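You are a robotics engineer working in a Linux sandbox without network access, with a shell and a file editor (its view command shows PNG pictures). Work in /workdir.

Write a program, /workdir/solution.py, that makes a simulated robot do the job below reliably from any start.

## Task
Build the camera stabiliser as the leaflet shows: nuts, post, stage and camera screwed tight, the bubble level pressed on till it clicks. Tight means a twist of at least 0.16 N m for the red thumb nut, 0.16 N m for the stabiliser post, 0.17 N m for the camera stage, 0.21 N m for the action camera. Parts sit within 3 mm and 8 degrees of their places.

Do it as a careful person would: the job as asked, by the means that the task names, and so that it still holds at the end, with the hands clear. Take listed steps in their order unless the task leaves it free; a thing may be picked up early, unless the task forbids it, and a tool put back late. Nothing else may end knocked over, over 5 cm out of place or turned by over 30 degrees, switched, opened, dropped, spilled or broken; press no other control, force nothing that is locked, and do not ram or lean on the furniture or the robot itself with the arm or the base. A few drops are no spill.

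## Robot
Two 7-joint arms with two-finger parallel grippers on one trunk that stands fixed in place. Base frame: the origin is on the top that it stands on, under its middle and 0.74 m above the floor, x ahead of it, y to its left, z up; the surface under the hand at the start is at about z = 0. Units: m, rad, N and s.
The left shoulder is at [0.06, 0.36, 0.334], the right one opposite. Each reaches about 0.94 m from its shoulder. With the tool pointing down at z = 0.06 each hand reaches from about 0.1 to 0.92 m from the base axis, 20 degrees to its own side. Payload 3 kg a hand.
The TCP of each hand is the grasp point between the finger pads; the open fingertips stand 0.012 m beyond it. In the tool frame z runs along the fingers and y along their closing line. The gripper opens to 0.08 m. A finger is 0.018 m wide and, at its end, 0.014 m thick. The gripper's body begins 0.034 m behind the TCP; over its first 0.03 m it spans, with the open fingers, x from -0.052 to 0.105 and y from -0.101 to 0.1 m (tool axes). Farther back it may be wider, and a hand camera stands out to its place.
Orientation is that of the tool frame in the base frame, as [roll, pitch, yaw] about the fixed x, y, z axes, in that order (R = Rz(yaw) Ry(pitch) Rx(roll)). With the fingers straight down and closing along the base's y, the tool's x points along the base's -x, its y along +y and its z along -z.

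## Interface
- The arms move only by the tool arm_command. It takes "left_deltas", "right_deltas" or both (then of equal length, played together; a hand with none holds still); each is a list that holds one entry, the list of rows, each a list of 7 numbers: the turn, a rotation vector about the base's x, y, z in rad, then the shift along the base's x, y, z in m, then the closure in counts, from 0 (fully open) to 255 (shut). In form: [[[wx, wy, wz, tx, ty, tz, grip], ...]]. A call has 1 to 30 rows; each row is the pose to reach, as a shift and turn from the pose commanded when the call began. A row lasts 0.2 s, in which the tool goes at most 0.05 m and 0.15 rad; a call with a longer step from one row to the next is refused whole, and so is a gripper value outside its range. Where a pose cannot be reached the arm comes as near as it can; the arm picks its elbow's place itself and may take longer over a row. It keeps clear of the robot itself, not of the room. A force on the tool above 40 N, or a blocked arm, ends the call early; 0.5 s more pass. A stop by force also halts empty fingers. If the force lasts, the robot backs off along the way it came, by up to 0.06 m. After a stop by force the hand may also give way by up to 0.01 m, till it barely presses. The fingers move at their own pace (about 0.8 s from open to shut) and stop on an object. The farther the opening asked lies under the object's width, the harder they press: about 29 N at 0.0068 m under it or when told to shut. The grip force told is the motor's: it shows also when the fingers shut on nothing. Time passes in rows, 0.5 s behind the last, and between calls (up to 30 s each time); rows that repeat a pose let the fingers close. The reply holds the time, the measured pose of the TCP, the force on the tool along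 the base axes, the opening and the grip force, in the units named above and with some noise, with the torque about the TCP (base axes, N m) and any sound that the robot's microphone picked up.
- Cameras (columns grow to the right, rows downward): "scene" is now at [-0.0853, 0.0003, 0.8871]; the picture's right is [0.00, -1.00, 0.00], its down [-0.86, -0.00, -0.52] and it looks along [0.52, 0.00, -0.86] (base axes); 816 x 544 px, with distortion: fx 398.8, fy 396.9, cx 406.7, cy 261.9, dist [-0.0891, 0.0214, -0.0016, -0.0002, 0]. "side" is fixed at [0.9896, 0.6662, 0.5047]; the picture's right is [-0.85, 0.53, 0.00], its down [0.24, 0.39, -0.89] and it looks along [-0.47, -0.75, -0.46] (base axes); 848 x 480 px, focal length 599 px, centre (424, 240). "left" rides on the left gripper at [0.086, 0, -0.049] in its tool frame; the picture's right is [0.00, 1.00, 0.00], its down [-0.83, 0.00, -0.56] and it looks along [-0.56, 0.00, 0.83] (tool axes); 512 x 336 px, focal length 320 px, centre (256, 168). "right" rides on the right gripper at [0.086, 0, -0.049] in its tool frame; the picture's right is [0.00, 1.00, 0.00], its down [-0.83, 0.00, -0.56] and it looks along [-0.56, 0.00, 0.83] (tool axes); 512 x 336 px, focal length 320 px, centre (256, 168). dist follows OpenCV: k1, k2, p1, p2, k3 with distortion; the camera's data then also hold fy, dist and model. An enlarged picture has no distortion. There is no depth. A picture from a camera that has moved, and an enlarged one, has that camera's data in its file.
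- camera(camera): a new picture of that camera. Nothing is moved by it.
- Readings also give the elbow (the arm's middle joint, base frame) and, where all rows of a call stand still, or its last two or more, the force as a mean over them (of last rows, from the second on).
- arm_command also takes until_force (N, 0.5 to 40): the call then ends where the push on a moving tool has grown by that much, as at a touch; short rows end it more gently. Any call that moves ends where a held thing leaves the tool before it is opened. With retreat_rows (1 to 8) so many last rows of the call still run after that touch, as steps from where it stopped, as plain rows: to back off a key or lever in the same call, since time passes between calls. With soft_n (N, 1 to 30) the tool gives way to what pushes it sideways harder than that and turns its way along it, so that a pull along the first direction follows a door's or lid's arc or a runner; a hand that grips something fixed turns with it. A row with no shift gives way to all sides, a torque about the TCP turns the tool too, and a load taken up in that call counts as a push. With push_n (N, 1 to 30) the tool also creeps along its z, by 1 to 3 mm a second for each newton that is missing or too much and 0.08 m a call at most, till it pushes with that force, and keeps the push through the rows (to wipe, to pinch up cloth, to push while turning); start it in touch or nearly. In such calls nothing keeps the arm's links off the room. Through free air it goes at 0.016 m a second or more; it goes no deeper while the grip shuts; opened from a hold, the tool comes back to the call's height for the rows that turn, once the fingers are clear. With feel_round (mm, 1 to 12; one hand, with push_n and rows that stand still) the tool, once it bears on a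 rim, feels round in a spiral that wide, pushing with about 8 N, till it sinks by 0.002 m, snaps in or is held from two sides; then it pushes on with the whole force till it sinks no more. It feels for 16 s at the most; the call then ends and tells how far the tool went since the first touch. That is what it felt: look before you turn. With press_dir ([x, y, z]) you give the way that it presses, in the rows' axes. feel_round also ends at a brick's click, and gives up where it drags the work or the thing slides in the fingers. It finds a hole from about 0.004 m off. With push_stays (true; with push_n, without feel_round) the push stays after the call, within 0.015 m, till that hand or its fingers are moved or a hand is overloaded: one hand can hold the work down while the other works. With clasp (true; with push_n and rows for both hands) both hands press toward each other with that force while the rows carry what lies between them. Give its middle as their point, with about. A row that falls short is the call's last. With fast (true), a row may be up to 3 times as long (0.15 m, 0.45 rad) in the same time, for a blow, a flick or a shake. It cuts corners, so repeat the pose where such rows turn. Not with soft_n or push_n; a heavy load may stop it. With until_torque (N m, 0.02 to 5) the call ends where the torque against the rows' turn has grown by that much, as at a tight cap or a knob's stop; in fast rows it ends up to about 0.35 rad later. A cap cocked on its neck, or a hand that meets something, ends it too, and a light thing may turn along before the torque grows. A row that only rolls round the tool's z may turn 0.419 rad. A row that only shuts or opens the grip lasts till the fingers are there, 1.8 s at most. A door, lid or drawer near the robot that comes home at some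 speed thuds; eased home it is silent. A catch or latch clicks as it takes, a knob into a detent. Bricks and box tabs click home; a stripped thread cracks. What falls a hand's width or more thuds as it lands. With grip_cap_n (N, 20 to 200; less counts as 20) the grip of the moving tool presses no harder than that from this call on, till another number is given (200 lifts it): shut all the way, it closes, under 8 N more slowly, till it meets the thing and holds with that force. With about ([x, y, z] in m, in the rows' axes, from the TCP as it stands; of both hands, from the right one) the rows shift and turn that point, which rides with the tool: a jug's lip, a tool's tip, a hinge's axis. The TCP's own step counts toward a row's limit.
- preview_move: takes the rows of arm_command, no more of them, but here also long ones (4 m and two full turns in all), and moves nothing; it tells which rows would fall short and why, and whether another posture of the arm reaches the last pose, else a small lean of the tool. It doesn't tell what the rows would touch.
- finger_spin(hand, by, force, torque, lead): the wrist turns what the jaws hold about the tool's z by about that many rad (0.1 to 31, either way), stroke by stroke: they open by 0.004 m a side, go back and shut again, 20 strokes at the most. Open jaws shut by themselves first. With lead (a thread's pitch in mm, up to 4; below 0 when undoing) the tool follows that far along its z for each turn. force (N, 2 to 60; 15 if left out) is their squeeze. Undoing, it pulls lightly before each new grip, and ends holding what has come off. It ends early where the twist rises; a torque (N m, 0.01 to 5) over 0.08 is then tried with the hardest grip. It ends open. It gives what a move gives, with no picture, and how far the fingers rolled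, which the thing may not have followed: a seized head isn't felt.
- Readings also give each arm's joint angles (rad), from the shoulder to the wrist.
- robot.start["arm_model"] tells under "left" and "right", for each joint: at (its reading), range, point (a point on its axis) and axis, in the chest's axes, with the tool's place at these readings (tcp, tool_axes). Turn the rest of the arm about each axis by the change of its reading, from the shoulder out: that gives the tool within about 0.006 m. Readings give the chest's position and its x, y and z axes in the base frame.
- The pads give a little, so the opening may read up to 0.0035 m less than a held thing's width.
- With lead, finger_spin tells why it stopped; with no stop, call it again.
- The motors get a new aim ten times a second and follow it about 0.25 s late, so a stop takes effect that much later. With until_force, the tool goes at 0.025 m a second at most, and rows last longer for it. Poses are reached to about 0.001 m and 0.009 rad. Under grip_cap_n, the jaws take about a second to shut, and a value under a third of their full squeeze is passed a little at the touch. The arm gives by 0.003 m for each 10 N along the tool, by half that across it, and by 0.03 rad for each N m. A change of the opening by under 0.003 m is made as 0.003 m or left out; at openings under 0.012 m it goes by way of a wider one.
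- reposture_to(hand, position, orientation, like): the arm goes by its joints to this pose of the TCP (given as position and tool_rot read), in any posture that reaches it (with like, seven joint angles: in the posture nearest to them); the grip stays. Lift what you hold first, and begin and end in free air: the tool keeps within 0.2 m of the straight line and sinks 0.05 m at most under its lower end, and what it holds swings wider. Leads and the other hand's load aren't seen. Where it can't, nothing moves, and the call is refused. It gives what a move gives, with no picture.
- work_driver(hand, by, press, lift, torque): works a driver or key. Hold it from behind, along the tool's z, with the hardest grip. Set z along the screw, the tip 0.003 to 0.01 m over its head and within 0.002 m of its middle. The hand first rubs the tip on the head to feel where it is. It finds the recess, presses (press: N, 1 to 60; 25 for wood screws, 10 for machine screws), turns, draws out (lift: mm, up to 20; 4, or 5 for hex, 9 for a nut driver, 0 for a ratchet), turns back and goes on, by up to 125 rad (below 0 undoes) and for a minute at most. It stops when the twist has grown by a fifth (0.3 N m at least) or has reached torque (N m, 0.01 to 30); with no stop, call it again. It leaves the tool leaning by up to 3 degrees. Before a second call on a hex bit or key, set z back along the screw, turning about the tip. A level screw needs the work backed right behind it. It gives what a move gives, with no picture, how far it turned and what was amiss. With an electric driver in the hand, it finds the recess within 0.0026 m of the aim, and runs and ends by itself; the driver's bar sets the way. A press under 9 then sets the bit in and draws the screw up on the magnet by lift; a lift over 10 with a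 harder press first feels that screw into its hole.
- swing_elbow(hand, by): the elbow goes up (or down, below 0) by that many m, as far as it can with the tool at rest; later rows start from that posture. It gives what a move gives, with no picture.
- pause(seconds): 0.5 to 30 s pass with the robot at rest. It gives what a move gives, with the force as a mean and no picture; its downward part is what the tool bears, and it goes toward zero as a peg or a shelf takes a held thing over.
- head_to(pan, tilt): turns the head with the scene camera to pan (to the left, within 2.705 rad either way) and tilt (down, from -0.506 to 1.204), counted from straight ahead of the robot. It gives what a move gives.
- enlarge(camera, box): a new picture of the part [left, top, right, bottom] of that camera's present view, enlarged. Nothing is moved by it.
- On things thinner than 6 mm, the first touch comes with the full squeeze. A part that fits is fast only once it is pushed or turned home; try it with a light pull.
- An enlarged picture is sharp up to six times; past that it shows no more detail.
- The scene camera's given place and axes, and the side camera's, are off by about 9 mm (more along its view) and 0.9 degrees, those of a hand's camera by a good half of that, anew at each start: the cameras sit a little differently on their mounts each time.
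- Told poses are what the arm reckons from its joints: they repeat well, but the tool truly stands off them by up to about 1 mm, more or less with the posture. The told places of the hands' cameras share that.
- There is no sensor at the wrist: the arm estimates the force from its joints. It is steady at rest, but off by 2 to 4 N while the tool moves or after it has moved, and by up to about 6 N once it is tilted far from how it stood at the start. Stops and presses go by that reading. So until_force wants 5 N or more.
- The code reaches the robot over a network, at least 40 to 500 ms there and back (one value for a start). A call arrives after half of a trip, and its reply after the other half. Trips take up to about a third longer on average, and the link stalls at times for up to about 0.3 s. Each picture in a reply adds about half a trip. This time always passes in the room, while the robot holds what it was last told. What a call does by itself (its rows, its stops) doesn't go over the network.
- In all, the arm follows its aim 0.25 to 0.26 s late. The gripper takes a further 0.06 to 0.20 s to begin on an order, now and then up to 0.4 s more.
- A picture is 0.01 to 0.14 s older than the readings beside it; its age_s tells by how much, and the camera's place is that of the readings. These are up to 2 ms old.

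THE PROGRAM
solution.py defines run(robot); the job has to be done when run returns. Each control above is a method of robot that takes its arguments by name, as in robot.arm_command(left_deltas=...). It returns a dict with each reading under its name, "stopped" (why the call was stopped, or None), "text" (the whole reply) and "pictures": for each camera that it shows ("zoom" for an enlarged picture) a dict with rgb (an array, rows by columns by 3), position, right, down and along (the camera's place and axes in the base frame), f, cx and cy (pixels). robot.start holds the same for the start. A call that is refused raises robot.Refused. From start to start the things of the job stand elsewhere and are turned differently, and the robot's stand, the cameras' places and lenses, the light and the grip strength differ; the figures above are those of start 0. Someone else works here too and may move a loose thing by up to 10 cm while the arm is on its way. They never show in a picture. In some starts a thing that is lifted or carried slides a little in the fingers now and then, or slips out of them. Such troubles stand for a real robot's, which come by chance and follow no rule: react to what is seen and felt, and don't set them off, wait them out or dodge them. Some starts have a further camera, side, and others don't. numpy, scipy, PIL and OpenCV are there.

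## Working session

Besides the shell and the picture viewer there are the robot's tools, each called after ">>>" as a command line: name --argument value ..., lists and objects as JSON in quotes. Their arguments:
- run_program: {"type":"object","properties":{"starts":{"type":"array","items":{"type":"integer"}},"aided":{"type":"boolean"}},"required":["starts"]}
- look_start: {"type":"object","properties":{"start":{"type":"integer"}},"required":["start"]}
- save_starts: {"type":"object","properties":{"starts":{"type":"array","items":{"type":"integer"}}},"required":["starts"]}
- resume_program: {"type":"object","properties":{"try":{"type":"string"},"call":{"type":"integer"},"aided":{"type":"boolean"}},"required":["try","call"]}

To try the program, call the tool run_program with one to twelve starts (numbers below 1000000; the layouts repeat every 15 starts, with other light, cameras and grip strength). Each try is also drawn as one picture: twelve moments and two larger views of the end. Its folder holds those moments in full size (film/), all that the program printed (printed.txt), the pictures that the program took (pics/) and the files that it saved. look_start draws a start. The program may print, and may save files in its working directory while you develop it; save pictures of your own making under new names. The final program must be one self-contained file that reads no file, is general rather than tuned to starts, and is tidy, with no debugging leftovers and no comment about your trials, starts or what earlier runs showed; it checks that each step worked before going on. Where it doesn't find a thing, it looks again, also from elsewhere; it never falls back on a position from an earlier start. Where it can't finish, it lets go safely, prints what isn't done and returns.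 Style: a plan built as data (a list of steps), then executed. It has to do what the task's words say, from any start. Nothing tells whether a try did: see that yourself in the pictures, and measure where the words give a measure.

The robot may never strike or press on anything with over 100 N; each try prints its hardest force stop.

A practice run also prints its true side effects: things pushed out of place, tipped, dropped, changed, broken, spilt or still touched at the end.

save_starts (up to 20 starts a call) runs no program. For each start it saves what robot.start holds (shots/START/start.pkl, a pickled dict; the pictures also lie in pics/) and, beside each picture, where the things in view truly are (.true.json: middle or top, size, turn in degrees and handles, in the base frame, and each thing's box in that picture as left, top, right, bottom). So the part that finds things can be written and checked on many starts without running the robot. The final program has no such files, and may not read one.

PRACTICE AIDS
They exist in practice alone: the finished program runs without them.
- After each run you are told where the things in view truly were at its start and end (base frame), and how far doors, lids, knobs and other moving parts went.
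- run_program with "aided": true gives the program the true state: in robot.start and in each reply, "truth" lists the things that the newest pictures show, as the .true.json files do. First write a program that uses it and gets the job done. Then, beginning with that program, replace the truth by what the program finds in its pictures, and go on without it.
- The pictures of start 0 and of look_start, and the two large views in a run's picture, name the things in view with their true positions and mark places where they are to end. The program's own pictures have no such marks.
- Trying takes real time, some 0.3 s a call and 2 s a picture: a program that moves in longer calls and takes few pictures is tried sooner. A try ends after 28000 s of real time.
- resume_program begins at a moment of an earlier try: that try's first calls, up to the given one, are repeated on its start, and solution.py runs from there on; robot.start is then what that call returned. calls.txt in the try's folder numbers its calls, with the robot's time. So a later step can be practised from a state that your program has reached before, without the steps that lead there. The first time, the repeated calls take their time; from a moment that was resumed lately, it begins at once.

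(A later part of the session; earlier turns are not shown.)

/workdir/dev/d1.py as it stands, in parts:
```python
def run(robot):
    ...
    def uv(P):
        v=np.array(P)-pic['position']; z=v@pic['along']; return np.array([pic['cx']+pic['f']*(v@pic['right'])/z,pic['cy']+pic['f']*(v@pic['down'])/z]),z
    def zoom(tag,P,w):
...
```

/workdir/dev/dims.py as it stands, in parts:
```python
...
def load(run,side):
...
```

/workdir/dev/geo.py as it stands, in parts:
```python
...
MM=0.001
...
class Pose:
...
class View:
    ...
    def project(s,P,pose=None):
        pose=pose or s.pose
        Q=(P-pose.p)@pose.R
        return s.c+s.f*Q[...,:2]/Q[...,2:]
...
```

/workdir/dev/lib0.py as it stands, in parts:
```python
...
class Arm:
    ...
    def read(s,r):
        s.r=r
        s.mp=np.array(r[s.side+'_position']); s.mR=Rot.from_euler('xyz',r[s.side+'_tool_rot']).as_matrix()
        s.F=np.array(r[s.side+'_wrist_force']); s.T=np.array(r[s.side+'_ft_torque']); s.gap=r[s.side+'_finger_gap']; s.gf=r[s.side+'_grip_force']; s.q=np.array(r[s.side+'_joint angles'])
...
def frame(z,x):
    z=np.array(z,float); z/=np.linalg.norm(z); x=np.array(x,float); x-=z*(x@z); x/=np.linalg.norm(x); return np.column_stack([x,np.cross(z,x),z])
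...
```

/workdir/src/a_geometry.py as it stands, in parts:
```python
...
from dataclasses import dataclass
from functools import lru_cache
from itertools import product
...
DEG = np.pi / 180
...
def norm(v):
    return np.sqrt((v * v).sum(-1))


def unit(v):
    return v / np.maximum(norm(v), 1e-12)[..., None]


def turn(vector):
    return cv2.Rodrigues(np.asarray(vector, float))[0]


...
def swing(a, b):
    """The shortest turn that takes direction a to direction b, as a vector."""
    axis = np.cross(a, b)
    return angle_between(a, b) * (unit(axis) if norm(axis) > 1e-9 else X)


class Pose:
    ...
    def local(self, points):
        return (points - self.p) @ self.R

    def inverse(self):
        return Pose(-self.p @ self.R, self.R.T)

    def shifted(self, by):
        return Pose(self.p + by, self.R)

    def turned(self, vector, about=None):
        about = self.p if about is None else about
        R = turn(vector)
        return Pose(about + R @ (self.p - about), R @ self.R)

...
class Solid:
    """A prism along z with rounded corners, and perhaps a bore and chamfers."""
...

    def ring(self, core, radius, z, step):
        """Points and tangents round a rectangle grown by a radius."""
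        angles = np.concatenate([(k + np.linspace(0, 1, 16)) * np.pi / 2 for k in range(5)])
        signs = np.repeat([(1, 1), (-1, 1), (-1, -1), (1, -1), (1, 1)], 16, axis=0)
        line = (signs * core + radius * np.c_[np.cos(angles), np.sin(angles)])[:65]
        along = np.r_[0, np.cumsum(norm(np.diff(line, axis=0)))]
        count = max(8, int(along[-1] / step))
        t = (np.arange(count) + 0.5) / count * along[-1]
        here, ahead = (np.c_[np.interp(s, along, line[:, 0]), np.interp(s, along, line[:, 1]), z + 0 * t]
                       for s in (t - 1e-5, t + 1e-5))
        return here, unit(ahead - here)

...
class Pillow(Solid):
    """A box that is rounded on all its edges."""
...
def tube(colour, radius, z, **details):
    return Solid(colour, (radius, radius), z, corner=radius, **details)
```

View /workdir/tmp/m.png

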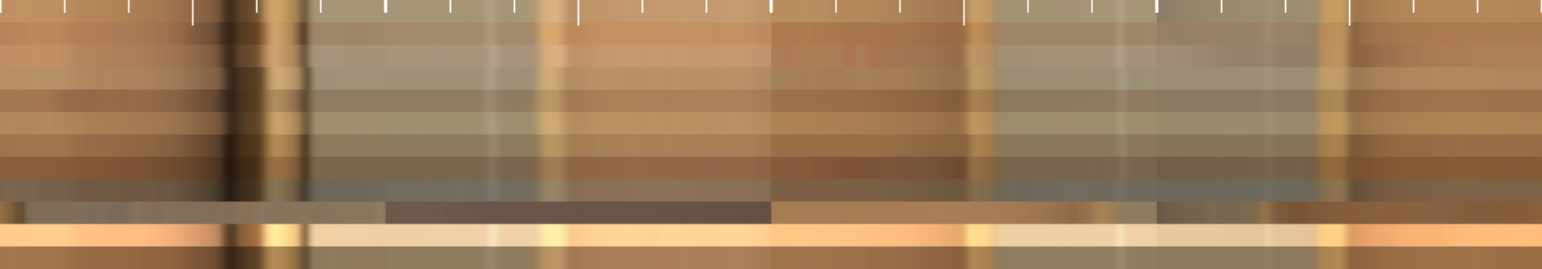

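```bash
cd /workdir; cat > dev/s3.py <<'E'
import sys,pickle; sys.path.insert(0,'dev')
from geo import *
np.set_printoptions(precision=2,suppress=True,linewidth=200)
Y0={1:-.1,6:-.1,8:-.1,13:-.1,14:-.1,7:.1,9:.1}
fx=pickle.load(open('tmp/fix.pkl','rb')); out={}
a=np.linspace(0,6.28,16)[:-1]; ring=np.c_[np.cos(a),np.sin(a),0*a]
for s in range(15,27):
    if s==24: continue
    st,log=pickle.load(open(f'runs/013_start{s}/log.pkl','rb')); y0=Y0.get(s%15,0)
    V=[View(l[1],Pose(*fx[s])) for l in log[4:]]
    def col(P):
        C=[]
        for v in V:
            uv=v.project(P); ok=((uv>0)&(uv<v.size-1)).all(1); u=np.round(uv[ok]).astype(int); C+=list(cv2.blur(v.rgb,(3,3))[u[:,1],u[:,0]])
        return np.array(C,float).reshape(-1,3)
    G=np.array([[.495+y,y0+x,.012] for x in np.linspace(-.3,.3,30) for y in (-.13,-.1,-.06,.06,.1,.13)]); m=np.median(col(G),0)
    def add(k,P):
        c=col(P)/m*[.57,.55,.44]
        if len(c): out.setdefault(k,[]).append(cv2.cvtColor(c.astype('f4')[None],cv2.COLOR_RGB2HSV)[0])
    add('mat',G); add('wood',np.array([[x,y0+y,0] for x in np.linspace(.45,.68,20) for y in(-.46,.4,.45)]+[[.29,y0+y,0] for y in np.linspace(-.3,.3,30)]))
    add('foot',ring*.02+[.495,y0+.04,.024]); add('peg',np.array([[.398,y0+.268,z] for z in np.linspace(.02,.06,9)])); add('foam',np.array([[.4,y0+.197,z] for z in np.linspace(.04,.1,9)]))
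    add('spindle',np.array([[.41,y0+.2,z] for z in np.linspace(.14,.17,9)]))
    D={'large':(14,5),'small':(11,4.5),'beari':(11,4),'top c':(10,5.5),'red t':(9,7),'bubbl':(6,7),'camer':(12,8)}
    for t in log[1][2]:
        k=t['name'][:5]
        if k in D and t['tilt']==0: add(k,ring*D[k][0]*MM+t['centre']+Z*D[k][1]*MM)
        elif k in D: add(k+' tilted',ring*D[k][0]*MM*.7+t['centre'])
        if k=='actio': add('camera',ring*.003+t['centre']+[-.02,0,-.002]); add('screen',ring*.005+t['centre']+[0,0,.02])
for k,v in out.items():
    v=np.vstack(v); v[:,0]=(v[:,0]+60)%360-60; print('%-13s'%k,len(v),*['|'+str(np.percentile(v[:,i],[3,15,50,85,97])) for i in range(3)])
E
python dev/s3.py
```

```text
mat           3380 |[35.91 47.8  50.61 53.18 82.68] |[0.11 0.21 0.23 0.25 0.57] |[0.26 0.52 0.57 0.58 0.75]
wood          1550 |[32.86 33.83 35.26 37.   56.31] |[0.14 0.42 0.45 0.48 0.49] |[0.53 0.58 0.61 0.66 0.7 ]
foot          531 |[-29.04 199.9  227.69 257.14 285.05] |[0.01 0.02 0.04 0.06 0.08] |[0.2  0.22 0.23 0.27 0.28]
peg           186 |[32.86 35.02 37.54 49.6  60.09] |[0.16 0.22 0.53 0.57 0.6 ] |[0.22 0.27 0.33 0.38 0.43]
foam          239 |[32.66 35.73 42.05 48.96 55.07] |[0.17 0.21 0.28 0.33 0.36] |[0.12 0.13 0.14 0.15 0.16]
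spindle       296 |[ 32.74  35.52  40.51 178.78 191.91] |[0.03 0.05 0.19 0.3  0.34] |[0.28 0.32 0.4  0.43 0.45]
large         1031 |[ 53.04  95.04 155.39 186.33 197.01] |[0.04 0.05 0.07 0.12 0.14] |[0.53 0.68 0.95 1.1  1.16]
small         411 |[42.13 42.96 46.68 73.61 84.69] |[0.21 0.3  0.62 0.68 0.69] |[0.55 0.65 0.79 0.97 1.15]
small tilted  87 |[35.21 36.8  40.87 46.64 55.39] |[0.42 0.56 0.73 0.78 0.83] |[0.27 0.36 0.53 0.57 0.84]
beari tilted  30 |[38.49 41.42 42.82 44.71 46.35] |[0.41 0.51 0.6  0.71 0.77] |[0.23 0.31 0.4  0.51 0.59]
top c         246 |[51.19 64.9  82.65 91.8  97.92] |[0.05 0.06 0.07 0.08 0.12] |[0.78 0.83 0.89 0.94 0.95]
red t         499 |[3.05 3.89 4.43 5.12 6.52] |[0.64 0.67 0.81 0.83 0.85] |[0.57 0.6  0.85 1.04 1.05]
red t tilted  150 |[ 1.57  3.32  4.7   6.59 10.52] |[0.73 0.83 0.89 0.96 1.  ] |[0.19 0.27 0.38 0.52 0.77]
camer         338 |[ 38.18  50.1   73.94 108.46 137.19] |[0.02 0.03 0.04 0.07 0.28] |[0.33 0.42 0.45 0.46 0.63]
camera        300 |[ 19.4   21.22  23.57  75.91 215.67] |[0.09 0.18 0.73 0.8  0.83] |[0.09 0.15 0.37 0.59 0.66]
screen        270 |[ 61.86 112.72 193.33 207.94 223.59] |[0.03 0.06 0.09 0.18 0.23] |[0.08 0.1  0.14 0.2  0.23]
bubbl         222 |[70.07 80.53 81.51 82.17 82.7 ] |[0.63 0.66 0.7  0.72 0.77] |[0.67 0.77 0.82 0.83 0.84]
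large tilted  108 |[ 32.97  35.67  60.28  80.29 106.28] |[0.03 0.04 0.07 0.21 0.25] |[0.31 0.31 0.33 0.58 0.62]
beari         271 |[40.16 40.68 41.7  49.41 60.56] |[0.41 0.57 0.67 0.69 0.7 ] |[0.44 0.46 0.51 0.98 1.13]
top c tilted  45 |[ 37.44  40.02  49.47 142.95 159.57] |[0.07 0.1  0.16 0.3  0.37] |[0.18 0.22 0.37 0.67 0.67]
bubbl tilted  45 |[ -1.    20.05  35.4  106.98 231.76] |[0.02 0.03 0.13 0.59 0.76] |[0.02 0.09 0.12 0.2  0.22]
```

```bash
cd /workdir; python - <<'E'
s=open('src/a_geometry.py').read()
s=s.replace('''    def ring(self, core''','''    def blocks(self, points, eye):
        """Which points this solid hides from the eye."""
        start = self.pose.local(points)
        ray = self.pose.local(eye) - start + 1e-12
        a, b = (-self.half - start) / ray, (self.half - start) / ray
        near, far = np.maximum(np.minimum(a, b).max(1), 0), np.minimum(np.maximum(a, b).min(1), 1)
        hit = far > near
        if hit.any():
            t = near[hit, None] + (far - near)[hit, None] * np.linspace(0.02, 0.98, 12)
            samples = points[hit, None] + t[..., None] * (eye - points[hit])[:, None]
            hit[hit] = (self.distance(samples) < -0.1 * MM).any(1)
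        return hit

    def ring(self, core''')
open('src/a_geometry.py','w').write(s)
E
cat > src/b_parts.py <<'E'
# ---------------------------------------------------------------------------- the things

@dataclass(eq=False)
class Grip:
    """Where a part can be pinched, in its own frame. Round parts need no closing axis."""
    at: tuple
    width: float
    axis: np.ndarray = None
    tilt: tuple = (0, 0)      # tool tilts against the part's axis at which it can be mounted


@dataclass(eq=False)
class Kind:
    """A sort of thing. It is spotted by the colour of its first solid."""
    name: str
    solids: list
    rests: tuple = (Z,)       # its directions that can point up where it lies
    grips: tuple = ()
    count: int = 1
    round: bool = True
    reversible: bool = False

    def __post_init__(self):
        self.hull = np.vstack([s.skin(max(s.radius / 4, 3 * MM))[0] for s in self.solids])
        self.centre = (self.hull.min(0) + self.hull.max(0)) / 2
        self.radius = norm(self.hull - self.centre).max()
        self.height = self.hull[:, 2].max()


def washer(name, colour, radius, height, bore, chamfer, count, rests=(Z,)):
    return Kind(name, [tube(colour, radius, (0, height), bore=bore, chamfer=chamfer)], rests,
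                [Grip((0, 0, height / 2), 2 * radius)], count, reversible=True)


TOP, BOTTOM, NEITHER = (False, True), (True, False), (False, False)
FACING_FRONT = turn(X * 90 * DEG)

LARGE = washer("large counterweight", "steel", 23, 10, 4.6, 1, 4, (Z, X))
SMALL = washer("small counterweight", "brass", 18, 9, 4.6, 1, 2, (Z, X))
RING = washer("bearing ring", "brass", 15, 8, 7.5, 0.5, 1, (Z, X))
COLLAR = washer("top collar", "steel", 13, 11, 7.5, 0.5, 1, (Z, X))
NUT = Kind("red thumb nut", [
    tube("red", 14, (4, 14), bore=4.25, chamfer=0.6),
    tube("red", 9, (0, 4.6), bore=4.25, chamfer=0.5, rims=BOTTOM),
], (Z, X, -Z), [Grip((0, 0, 9), 28)], count=2)
LEVEL = Kind("bubble level", [
    tube("dark", 11, (0, 14), chamfer=1),
    tube("green", 9, (13, 14.3), rims=TOP),
], (Z, X, -Z), [Grip((0, 0, 7), 22)])
STAGE = Kind("camera stage", [
    tube("dark", 24, (12, 22), chamfer=1),
    tube("dark", 13.75, (0, 12.5), rims=BOTTOM),
    tube("steel", 20, (21, 22.3), rims=TOP),
    tube("steel", 3.1, (22, 28), chamfer=0.8),
], (Z, X, unit(X - 0.85 * Z), unit(X + 0.85 * Z), unit(0.3 * X - Z)), [Grip((0, 0, 17), 48)])
POST = Kind("stabiliser post", [
    tube("dark", 10.25, (13.5, 109.5), rims=NEITHER),
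    tube("steel", 11, (0, 14)),
    tube("steel", 11, (109, 116), chamfer=0.5),
    tube("steel", 7, (115, 155.5), chamfer=1.75, rims=TOP),
    tube("steel", 3.9, (154, 165), chamfer=1, rims=TOP),
], (Z, X), [Grip((0, 0, 146), 14), Grip((0, 0, 85), 20.5, tilt=None)])
CAMERA = Kind("action camera", [
    Pillow("orange", (30, 17), (0, 44), corner=5.25),
    tube("steel", 3.9, (43, 50.5), chamfer=0.6, rims=TOP),
    Solid("dark", (24, 15), (0, 1.4), at=(0, 17.4, 22), R=FACING_FRONT, rims=BOTTOM),
    tube("dark", 11, (-1, 7), chamfer=1, at=(10, -17, 22), R=FACING_FRONT, rims=TOP),
    tube("dark", 3.3, (-0.2, 1), rims=BOTTOM),
], (Z, Y, -Y, X, -X, -Z), [Grip((0, 0, 30), 60, X), Grip((-14, 0, 24), 34.5, Y, None)], round=False)
HANDLE = Kind("gimbal handle", [
    tube("blue", 16, (0, 20), bore=7.5, chamfer=0.6),
    Solid("steel", (4, 20.5), (8, 16), at=(0, -35.5, 0)),
    tube("steel", 4.25, (-3, 16.5), at=(0, -56, 0), rims=TOP),
    tube("dark", 12.25, (-60, -2), chamfer=3.25, at=(0, -56, 0)),
], (Z, X, -X, unit(Y - Z)), [Grip((0, 0, 13), 32, X), Grip((0, -56, -25), 24.5, Y, (60, 90)),
                             Grip((0, -33, 12), 8, Z, None)], round=False)
STUD_SPACING = 72
FOOT = Kind("stabiliser foot", [
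    Solid("dark", (100, 29), (3, 11.7), corner=12.5),
    tube("steel", 3.9, (11, 23.5), chamfer=1.2, rims=TOP),
    *[solid for x in (-STUD_SPACING, STUD_SPACING) for solid in (
        tube("dark", 3.7, (11, 36), at=(x, 0, 0), rims=NEITHER),
        tube("steel", 3.9, (35, 53.8), chamfer=1.2, at=(x, 0, 0), rims=TOP))],
], round=False)
PEG = Kind("wooden peg", [tube("wood", 14, (0, 62)), tube("wood", 7, (61, 78), chamfer=1, rims=TOP)])
MAT = Kind("mat", [
    Solid("mat", (345, 155), (10, 12), rims=TOP),
    Solid("wood", (350, 160), (0, 11)),
], round=False)
LEAFLET = Kind("leaflet", [
    Solid("steel", (210, 152), (-3, 0), at=(0, 76, 133), R=turn(X * 60 * DEG), rims=TOP),
], round=False)
PARTS = (POST, CAMERA, HANDLE, STAGE, LARGE, SMALL, NUT, RING, COLLAR, LEVEL)
MAT_HEIGHT = 12 * MM


class Thing:
    def __init__(self, kind, pose, score=0.0):
        self.kind, self.pose, self.score = kind, pose, score

    @property
    def centre(self):
        return self.pose(self.kind.centre)

    def distance(self, points):
        points = self.pose.local(points)
        return np.min([s.distance(points) for s in self.kind.solids], axis=0)

    def blocks(self, points, eye):
        middle = points.mean(0)
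        sight, off = eye - middle, self.centre - middle
        miss = norm(off - sight * np.clip(off @ sight / (sight @ sight), 0, 1))
        if miss > self.kind.radius + norm(points - middle).max():
            return np.zeros(len(points), bool)
        points, eye = self.pose.local(points), self.pose.local(eye)
        return np.any([s.blocks(points, eye) for s in self.kind.solids], axis=0)

    def outline(self, eye, step):
        """Points and tangents of the edges that the thing itself leaves in sight."""
        lines = [line for s in self.kind.solids for line in s.lines(self.pose.local(eye), step)]
        points, tangents = self.pose(np.vstack([p for p, _ in lines])), np.vstack([t for _, t in lines])
        seen = ~self.blocks(points, eye)
        return points[seen], tangents[seen] @ self.pose.R.T

    def face(self, eye):
        """Points on the surface that is turned to the eye, and the index of their colour."""
        points, colours = [], []
        for solid in self.kind.solids:
            skin, normals = solid.skin(max(self.kind.radius / 6, 3 * MM))
            facing = (normals * unit(self.pose.local(eye) - skin)).sum(1) > 0.3
            points.append(self.pose(skin[facing] - normals[facing] * 0.05 * MM))
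            colours += [list(COLOURS).index(solid.colour)] * facing.sum()
        points = np.vstack(points)
        seen = ~self.blocks(points, eye)
        return points[seen], np.array(colours, int)[seen]


def hidden(points, eye, things):
    return np.any([np.zeros(len(points), bool)] + [t.blocks(points, eye) for t in things if len(points)], axis=0)


E
cat > src/c_vision.py <<'E'
# ---------------------------------------------------------------------------- vision

ANY = (-1e3, -999, 999, 1e3)
COLOURS = {  # hue, saturation and value, each rising, level and falling, with the mat as reference
    "dark": (ANY, ANY, (-1, 0, 0.28, 0.40)),
    "steel": (ANY, (-1, 0, 0.14, 0.24), (0.18, 0.28, 9, 10)),
    "brass": ((36, 40, 85, 95), (0.26, 0.40, 9, 10), (0.12, 0.22, 9, 10)),
    "red": ((-25, -15, 11, 17), (0.40, 0.55, 9, 10), (0.08, 0.15, 9, 10)),
    "orange": ((9, 15, 27, 33), (0.48, 0.60, 9, 10), (0.10, 0.18, 9, 10)),
    "green": ((62, 72, 125, 140), (0.35, 0.50, 9, 10), (0.12, 0.25, 9, 10)),
    "blue": ((180, 195, 240, 255), (0.35, 0.50, 9, 10), (0.06, 0.12, 9, 10)),
    "wood": ((24, 30, 42, 47), (0.30, 0.40, 0.65, 0.78), (0.12, 0.22, 9, 10)),
    "mat": ((38, 44, 62, 75), (0.10, 0.17, 0.29, 0.36), (0.25, 0.40, 0.8, 1.0)),
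}
MAT_COLOUR = np.array([0.57, 0.55, 0.44])
DIRECTIONS = 8


class View:
    """A picture, with its camera's pose corrected by the mount's error."""

    def __init__(self, picture, mount, mat_colour):
        axes = np.column_stack([picture["right"], picture["down"], picture["along"]])
        self.told = Pose(picture["position"], Rotation.from_matrix(axes).as_matrix())
        self.pose, self.mat_colour = self.told @ mount, mat_colour
        self.f, self.centre = picture["f"], np.array([picture["cx"], picture["cy"]]) - 0.5
        self.rgb = cv2.GaussianBlur(picture["rgb"].astype("f4"), (0, 0), 0.9)
        self.tones = np.sqrt(self.rgb * 255 + 400)
        self.size = np.array(self.rgb.shape[1::-1])

    @property
    def eye(self):
        return self.pose.p

    def project(self, points, pose=None):
        Q = (pose or self.pose).local(points)
        return self.centre + self.f * Q[..., :2] / np.maximum(Q[..., 2:], 1e-3)

    def shows(self, pixels, margin=3):
        return ((pixels > margin) & (pixels < self.size - 1 - margin)).all(-1)

    def scale(self, point):
        """Metres to a pixel."""
        return norm(point - self.eye) / self.f

    def on_plane(self, pixels, z):
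        rays = np.insert((pixels - self.centre) / self.f, 2, 1, axis=-1) @ self.pose.R.T
        return self.eye + rays * (z - self.eye[2]) / rays[..., 2:]

    def colour_at(self, points):
        pixels = self.project(points)
        u, v = pixels[self.shows(pixels)].round().astype(int).T
        return np.median(self.rgb[v, u], axis=0)

    @cached_property
    def colour_maps(self):
        hsv = cv2.cvtColor(self.rgb * (MAT_COLOUR / self.mat_colour).astype("f4"), cv2.COLOR_RGB2HSV)
        channels = (hsv[..., 0] + 60) % 360 - 60, hsv[..., 1], hsv[..., 2]
        return np.array([np.prod([np.minimum((c - a) / (b - a), (e - c) / (e - d)).clip(0, 1)
                                  for c, (a, b, d, e) in zip(channels, ranges)], axis=0)
                         for ranges in COLOURS.values()])

    @cached_property
    def edge_maps(self):
        """For each direction of an edge, how clearly one runs near each pixel."""
        gx, gy = (cv2.Sobel(self.tones, cv2.CV_32F, *d, scale=1 / 8) for d in ((1, 0), (0, 1)))
        xx, xy, yy = (gx * gx).sum(2), (gx * gy).sum(2), (gy * gy).sum(2)
        energy = xx + yy + 1e-6
        strength = energy / (energy + 30)
        maps = []
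        for angle in np.arange(DIRECTIONS) * np.pi / DIRECTIONS:
            c, s = float(np.cos(angle)), float(np.sin(angle))
            aligned = (s * s * xx - 2 * s * c * xy + c * c * yy) / energy
            maps.append(cv2.GaussianBlur(strength * aligned ** 4, (0, 0), 1.0))
        return np.array(maps)

    def tangents(self, points, directions):
        pixels = self.project(points)
        return pixels, unit(self.project(points + 1e-4 * directions) - pixels)

    def edges_near(self, points, directions, reach):
        """The picture's edges across from the model's: their pixels, normals and weights."""
        pixels, along = self.tangents(points, directions)
        across = along[:, ::-1] * (1, -1)
        span = max(2.0, reach / self.scale(points.mean(0)))
        offsets = np.arange(-np.ceil(span) - 2, np.ceil(span) + 3)
        grid = (pixels[:, None, None] + offsets[:, None, None] * across[:, None, None]
                + np.array([[-1.5], [0], [1.5]]) * along[:, None, None])
        profile = cv2.remap(self.tones, grid.reshape(len(points), -1, 2).astype("f4"), None, cv2.INTER_LINEAR,
                            borderMode=cv2.BORDER_REPLICATE).reshape(len(points), -1, 3, 3).mean(2)
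        slope = norm(profile[:, 2:] - profile[:, :-2]) / 2
        before, here, after, offsets = slope[:, :-2], slope[:, 1:-1], slope[:, 2:], offsets[2:-2]
        peaks = (here >= after) & (here > before)
        best = np.arange(len(points)), np.argmax(peaks * np.sqrt(here) * np.exp(-0.7 * (offsets / span) ** 2), 1)
        a, b, c = before[best], here[best], after[best]
        shift = offsets[best[1]] + np.clip((a - c) / 2 / np.minimum(a - 2 * b + c, -1e-6), -0.5, 0.5)
        return pixels + shift[:, None] * across, across, np.clip((b - 1) / 5, 0, 1) * peaks.any(1)

    def in_sight(self, points, others):
        return self.shows(self.project(points)) & ~hidden(points, self.eye, others)


def spacing(kind):
    return max(1.5 * MM, kind.radius / 40)


def fit(things, views, reaches, give, others=(), mount=False):
    """Moves the things as one, so that their edges meet those in the pictures.

    `reaches` are the search widths in mm, pass by pass. `give` is how far the present pose may
    be off: along x, y, z in mm and about them in degrees. With `mount`, the error of the camera's
    mount is found as well, given to the views and returned.
    """
    give = np.r_[give, [10, 10, 10, 1, 1, 1] * mount] * np.tile(np.repeat([MM, DEG], 3), 1 + mount)
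    middle = np.mean([t.centre for t in things], axis=0)
    error, moved = views[0].told.inverse() @ views[0].pose, np.zeros(len(give))
    for reach in reaches:
        found = []
        for view, thing in product(views, things):
            points, tangents = thing.outline(view.eye, spacing(thing.kind))
            seen = view.in_sight(points, [t for t in (*things, *others) if t is not thing])
            if seen.any():
                found.append((view, points[seen], *view.edges_near(points[seen], tangents[seen], reach * MM)))
        if not found:
            break

        def changes(x):
            x = x * give
            motion = Pose().turned(x[3:6], middle).shifted(x[:3])
            return motion, error @ Pose(x[6:9], turn(x[9:])) if mount else None

        def misses(x):
            motion, fixed = changes(x)
            return np.concatenate([((view.project(motion(points), fixed and view.told @ fixed) - pixels) * across)
                                   .sum(1) * view.scale(middle) / MM for view, points, pixels, across, _ in found])

        x = np.zeros(len(give))
        miss, trust = misses(x), np.concatenate([f[-1] for f in found])
        J = np.column_stack([(misses(1e-3 * e) - miss) / 1e-3 for e in np.eye(len(x))])
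        for share in (0.6, 0.6, 0.3, 0.3, 0.3):
            weights = trust / (1 + ((miss + J @ x) / (share * reach)) ** 2) / reach
            x = -np.linalg.solve(J.T @ (J * weights[:, None]) + np.eye(len(x)), J.T @ (weights * miss) + moved)
        motion, fixed = changes(x)
        middle, moved = motion(middle), moved + x
        for thing in things:
            thing.pose = motion @ thing.pose
        if mount:
            error = fixed
            for view in views:
                view.pose = view.told @ error
    return error


def likeness(thing, views, others=()):
    """From 0 to 1: how well the thing's edges and colours agree with the pictures."""
    edges, colours, total = [], [], 0
    for view in views:
        points, tangents = thing.outline(view.eye, spacing(thing.kind))
        seen = view.in_sight(points, others)
        total += len(points)
        if seen.any():
            slack = max(0.4 * MM, 0.9 * view.scale(thing.centre), thing.kind.radius / 150)
            pixels, _, trust = view.edges_near(points[seen], tangents[seen], 1.5 * slack)
            miss = norm(pixels - view.project(points[seen])) * view.scale(thing.centre)
            edges.extend(trust * np.exp(-(miss / slack) ** 2))
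            points, colour = thing.face(view.eye)
            seen = view.in_sight(points, others)
            u, v = view.project(points[seen]).round().astype(int).T
            colours.extend(view.colour_maps[colour[seen], v, u])
    if not edges or not colours:
        return 0.0
    return np.mean(edges) * (0.2 + 0.8 * np.mean(colours)) * min(1, 1.5 * len(edges) / total)


def slide(view, thing, others, window):
    """Shifts the thing to where the picture looks most like it, and scores it there."""
    points, tangents = thing.outline(view.eye, max(2.5 * MM, thing.kind.radius / 25))
    seen = ~hidden(points, view.eye, others)
    pixels, along = view.tangents(points[seen], tangents[seen])
    direction = np.round(np.arctan2(along[:, 1], along[:, 0]) / np.pi * DIRECTIONS).astype(int) % DIRECTIONS
    skin, colour = thing.face(view.eye)
    shown = ~hidden(skin, view.eye, others)
    if min(seen.mean(), shown.mean()) < 0.3:
        return
    span = int(window / view.scale(thing.centre))
    shifts = np.array(list(product(np.arange(-span, span + 1, 1 + span // 14), repeat=2)))

    def mean(maps, layer, at):
        u, v = (np.clip(at[:, k, None].round().astype(int) + shifts[:, k], 0, view.size[k] - 1) for k in (0, 1))
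        return maps[layer[:, None], v, u].mean(0)

    scores = (mean(view.edge_maps, direction, pixels)
              * (0.1 + mean(view.colour_maps, colour[shown], view.project(skin[shown]))))
    target = view.on_plane(view.project(thing.centre) + shifts[scores.argmax()], thing.centre[2])
    thing.pose, thing.score = thing.pose.shifted(target - thing.centre), scores.max()


def blobs(view, kind, region):
    """Pixels where the picture has a patch of the kind's colour and size, the clearest first."""
    solid = kind.solids[0]
    size = np.sort(solid.half)[1] / view.scale(view.on_plane(view.size / 2, 0))
    shrink = max(1.0, size / 6)
    colours = {solid.colour, "steel" if kind is STAGE else "green" if kind is LEVEL else solid.colour}
    match = np.max([view.colour_maps[list(COLOURS).index(c)] for c in colours], axis=0)
    match = cv2.resize(match, None, fx=1 / shrink, fy=1 / shrink, interpolation=cv2.INTER_AREA)
    match = cv2.GaussianBlur(match, (0, 0), 0.7 * size / shrink) - cv2.GaussianBlur(match, (0, 0), 1.8 * size / shrink)
    v, u = np.nonzero((match == cv2.dilate(match, np.ones((5, 5)))) & (match > 0.06))
    pixels = ((np.c_[u, v] + 0.5) * shrink - 0.5)[np.argsort(-match[v, u])]
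    return pixels[region(view.on_plane(pixels, MAT_HEIGHT + min(kind.height / 2, 0.03)))]


class Bench:
    """What is known to stand on the bench."""

    def __init__(self):
        self.mat, self.fixtures, self.built, self.loose = None, [], [], []

    @property
    def things(self):
        return [t for t in (self.mat, *self.fixtures, *self.built, *self.loose) if t]

    def outside(self, points):
        """How far points lie beyond the mat's edge, seen from above."""
        return (np.abs(self.mat.pose.local(points)[..., :2]) - MAT.solids[1].half[:2]).max(-1)

    def in_area(self, points):
        return self.outside(points) < 0.13

    def height_over_ground(self, kind, pose):
        points = pose(kind.hull)
        on_mat = self.outside(points) < 0 if self.mat else kind is not MAT
        return (points[:, 2] - MAT_HEIGHT * on_mat).min()

    def rest(self, view, kind, pose):
        """The pose, moved along the line of sight till the thing lies on the ground."""
        for _ in range(3):
            sight = view.eye - pose(kind.centre)
            pose = pose.shifted(-sight / sight[2] * self.height_over_ground(kind, pose))
        return pose

    def attitudes(self, kind, place):
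        """The orientations in which a kind can lie at a place."""
        if kind in (MAT, LEAFLET):
            return [turn(Z * (90 + a) * DEG) for a in range(-16, 17, 2)]
        found = []
        for up in kind.rests:
            yaws = [0] if kind.round and abs(up[2]) == 1 else np.arange(0, 180 if kind.reversible else 360, 15)
            found += [turn(Z * yaw * DEG) @ turn(swing(up, Z)) for yaw in yaws]
        if kind.round and abs(self.outside(place)) < kind.radius + 0.008:
            beyond = self.mat.pose.local(place)[:2]
            near = np.abs(beyond) > MAT.solids[1].half[:2] - kind.radius - 0.008
            for out in {(near[0], 0), (0, near[1]), tuple(near)} - {(0, 0)}:
                axis = np.cross(Z, self.mat.pose.R[:, :2] @ unit(np.sign(beyond) * out))
                found += [turn(axis * a * DEG) @ turn(swing(up, Z))
                          for a in (14, 26, 38, 50) for up in kind.rests if abs(up[2]) == 1]
        return found

    def candidates(self, view, kind, pixel, others):
        """The likeliest ways for a kind to lie at a pixel, fitted and scored."""
        place = view.on_plane(pixel, MAT_HEIGHT + kind.solids[0].half[2])
        window = max(0.008, 0.5 * kind.solids[0].radius)
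        found = []
        for R in self.attitudes(kind, place):
            found.append(Thing(kind, self.rest(view, kind, Pose(place - R @ kind.solids[0].pose.p, R))))
            slide(view, found[-1], others, window)
        found = sorted(found, key=lambda t: -t.score)[:4]
        for thing in found:
            lean = 0 if kind.radius > 0.1 or kind.round and thing.pose.tilt < DEG else 6
            coarse = max(1, kind.radius / 0.06)
            for reaches in ((4 * coarse, 3 * coarse), (2 * coarse, 1.5)):
                thing.pose = self.rest(view, kind, thing.pose)
                fit([thing], [view], reaches, (10, 10, 0, lean, lean, 10), others)
            thing.score = likeness(thing, [view], others) * (1 if thing.pose.tilt < DEG else 0.95)
        return sorted(found, key=lambda t: -t.score)

    def recognise(self, views, wanted, region, known):
        """Finds up to the wanted number of each kind, apart from the known things."""
        found = []
        for group in ([k for k in wanted if k.radius > 0.035], [k for k in wanted if k.radius <= 0.035]):
            others, guesses = [*known, *found], []
            for view, kind in product(views, group):
                pixels = blobs(view, kind, region)
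                pixels = pixels[~hidden(view.on_plane(pixels, 0.015), view.eye, others)]
                guesses += [self.candidates(view, kind, p, others)[0] for p in pixels[:wanted[kind] + 4]]
            for guess in sorted(guesses, key=lambda t: -t.score):
                points = guess.pose(guess.kind.hull)
                clash = any((t.distance(points) < -2 * MM).mean() > 0.04 or norm(t.centre - guess.centre) < 0.012
                            for t in (*known, *found) if t.kind is not MAT)
                spare = wanted[guess.kind] - sum(t.kind is guess.kind for t in found)
                if guess.score > RECOGNISED and spare and not clash:
                    found.append(guess)
        return found


RECOGNISED = 0.15


E
sed -i 's/^from functools import lru_cache/from functools import cached_property, lru_cache/' src/a_geometry.py
cat > dev/load.py <<'E'
import glob,os,pickle,sys,time
os.environ['OMP_NUM_THREADS']=os.environ['OPENBLAS_NUM_THREADS']='1'
exec(compile(''.join(open(f).read() for f in sorted(glob.glob('/workdir/src/[a-z]_*.py'))),'/workdir/tmp/all.py','exec'))
open('/workdir/tmp/all.py','w').write(''.join(open(f).read() for f in sorted(glob.glob('/workdir/src/[a-z]_*.py'))))
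np.set_printoptions(precision=3,suppress=True,linewidth=200); cv2.setNumThreads(1)
def draw(view,things,scale=1,label=True,others=()):
    im=cv2.resize(view.rgb[...,::-1].clip(0,255).astype('u1'),None,fx=scale,fy=scale,interpolation=cv2.INTER_CUBIC)
    for t in things:
        P,T=t.outline(view.eye,max(2.5*view.scale(t.centre)/scale,.5*MM)); P=P[view.in_sight(P,[o for o in (*things,*others) if o is not t])]
        for u in (view.project(P)+.5)*scale-.5: cv2.circle(im,(int(round(u[0])),int(round(u[1]))),0,(255,0,255),-1)
        u=view.project(t.centre)*scale
        if label and abs(u).max()<1e4: cv2.putText(im,'%s %.2f'%(t.kind.name[:5],t.score),(int(u[0])+15,int(u[1])-12),0,.4,(255,255,0),1)
    return im
def tile(ims,cols):
    ims=list(ims); h=max(i.shape[0] for i in ims); w=max(i.shape[1] for i in ims)
    ims=[np.pad(i,((0,h-i.shape[0]),(0,w-i.shape[1]),(0,0))) for i in ims]
    while len(ims)%cols: ims.append(np.zeros_like(ims[0]))
    return np.vstack([np.hstack(ims[i:i+cols]) for i in range(0,len(ims),cols)])
E
cat > dev/t1.py <<'E'
exec(open('dev/load.py').read())
Y0={1:-.1,6:-.1,8:-.1,13:-.1,14:-.1,7:.1,9:.1}
for s in map(int,sys.argv[1:]):
    t0=time.process_time()
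    st,log=pickle.load(open(f'runs/013_start{s}/log.pkl','rb')); y0=Y0.get(s%15,0)
    V=[View(l[1],Pose(),None) for l in log[1:4]]
    col=V[0].colour_at(np.array([[x,y,0] for x in np.linspace(.4,.6,9) for y in np.linspace(-.2,.2,17)]))
    for v in V: v.mat_colour=col
    B=Bench(); ahead=lambda P:(abs(P[...,0]-.5)<.25)&(abs(P[...,1])<.4)
    B.mat,=B.recognise(V[:1],{MAT:1},ahead,[])
    foot,=B.recognise(V[:1],{FOOT:1},ahead,[B.mat])
    fit([B.mat],V[1:],(6,4,3,2,2),(10,10,0,0,0,2),[foot],mount=True); mount=V[1].told.inverse()@V[1].pose; V[0].pose=V[0].told@mount
    foot.pose=B.rest(V[0],FOOT,foot.pose); fit([foot],V[1:],(6,4,2,2),(10,10,0,0,0,2))
    lf=B.recognise(V[:1],{LEAFLET:1},lambda P:(abs(P[...,0]-.25)<.15)&(abs(P[...,1])<.3),[B.mat])
    t1=time.process_time()
    F=B.recognise(V[1:],{PEG:1,**{k:k.count for k in PARTS}},B.in_area,[B.mat,foot,*lf])
    off=np.array([.495,y0,.012])-foot.pose.p
    print(s,'t %.1f %.1f'%(t1-t0,time.process_time()-t1),'mat %.2f foot %.2f'%(B.mat.score,foot.score),(off*1000).round(),B.mat.pose.p+off,[(l.pose.p+off,round(l.pose.yaw/DEG),round(l.score,2)) for l in lf])
    rep=[]; used=set()
    for t in log[1][2]:
        c=[f for f in F if f.kind.name==t['name']]
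        if t['name'] not in [k.name for k in PARTS]: continue
        f=min(c,key=lambda f:norm(f.centre+off-t['centre'])) if c else None
        if f is None or norm(f.centre+off-t['centre'])>.015: rep.append('MISS %s %s t%d'%(t['name'],t['centre'],t['tilt'])); continue
        used.add(f); e=norm(f.centre+off-t['centre'])/MM; tl=f.pose.tilt/DEG
        if f.kind.reversible: tl=min(tl,180-tl)
        if e>5 or abs(tl-t['tilt'])>10 or f.score<.3: rep.append('%s e%.0f t%d/%d s%.2f'%(t['name'][:9],e,tl,t['tilt'],f.score))
    print('    ',rep,['FALSE %s %.2f %s'%(f.kind.name,f.score,f.centre) for f in F if f not in used and f.kind is not PEG],[(f.pose.p+off,round(f.score,2)) for f in F if f.kind is PEG])
    cv2.imwrite(f'tmp/s{s}.png',tile([draw(v,[B.mat,foot,*lf,*F]) for v in (V[2],V[1])],2))
E
python dev/t1.py 15 16 17
```

```text
15 t 1.8 19.8 mat 0.54 foot 0.78 [2. 0. 3.] [ 0.502 -0.002  0.003] [(array([0.181, 0.084, 0.003]), 90, np.float64(0.33))]
     ['MISS small counterweight [0.495, -0.149, 0.017] t0', 'MISS large counterweight [0.621, -0.231, 0.017] t0', 'small cou e6 t32/30 s0.42'] ['FALSE large counterweight 0.34 [ 0.221 -0.185  0.023]', 'FALSE small counterweight 0.24 [ 0.655 -0.053  0.02 ]'] [(array([0.416, 0.273, 0.015]), np.float64(0.28))]
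16 t 1.5 22.3 mat 0.46 foot 0.79 [10. -1.  3.] [ 0.506 -0.1    0.003] [(array([0.256, 0.009, 0.003]), 91, np.float64(0.47))]
     ['large cou e5 t0/0 s0.49', 'large cou e6 t17/16 s0.29', 'small cou e6 t0/0 s0.68', 'large cou e7 t0/0 s0.41', 'large cou e6 t0/0 s0.52', 'small cou e6 t0/0 s0.50', 'red thumb e6 t50/50 s0.57'] [] [(array([0.419, 0.174, 0.015]), np.float64(0.58))]
17 t 1.6 19.2 mat 0.50 foot 0.71 [-5.  6.  3.] [ 0.501 -0.003  0.003] [(array([0.314, 0.057, 0.003]), 90, np.float64(0.18))]
     ['small cou e5 t0/0 s0.56', 'MISS large counterweight [0.402, -0.356, 0.015] t26', 'large cou e6 t0/0 s0.44', 'gimbal ha e8 t95/90 s0.47', 'red thumb e6 t0/0 s0.75'] ['FALSE large counterweight 0.41 [0.247 0.042 0.023]'] [(array([0.418, 0.277, 0.015]), np.float64(0.62))]
```

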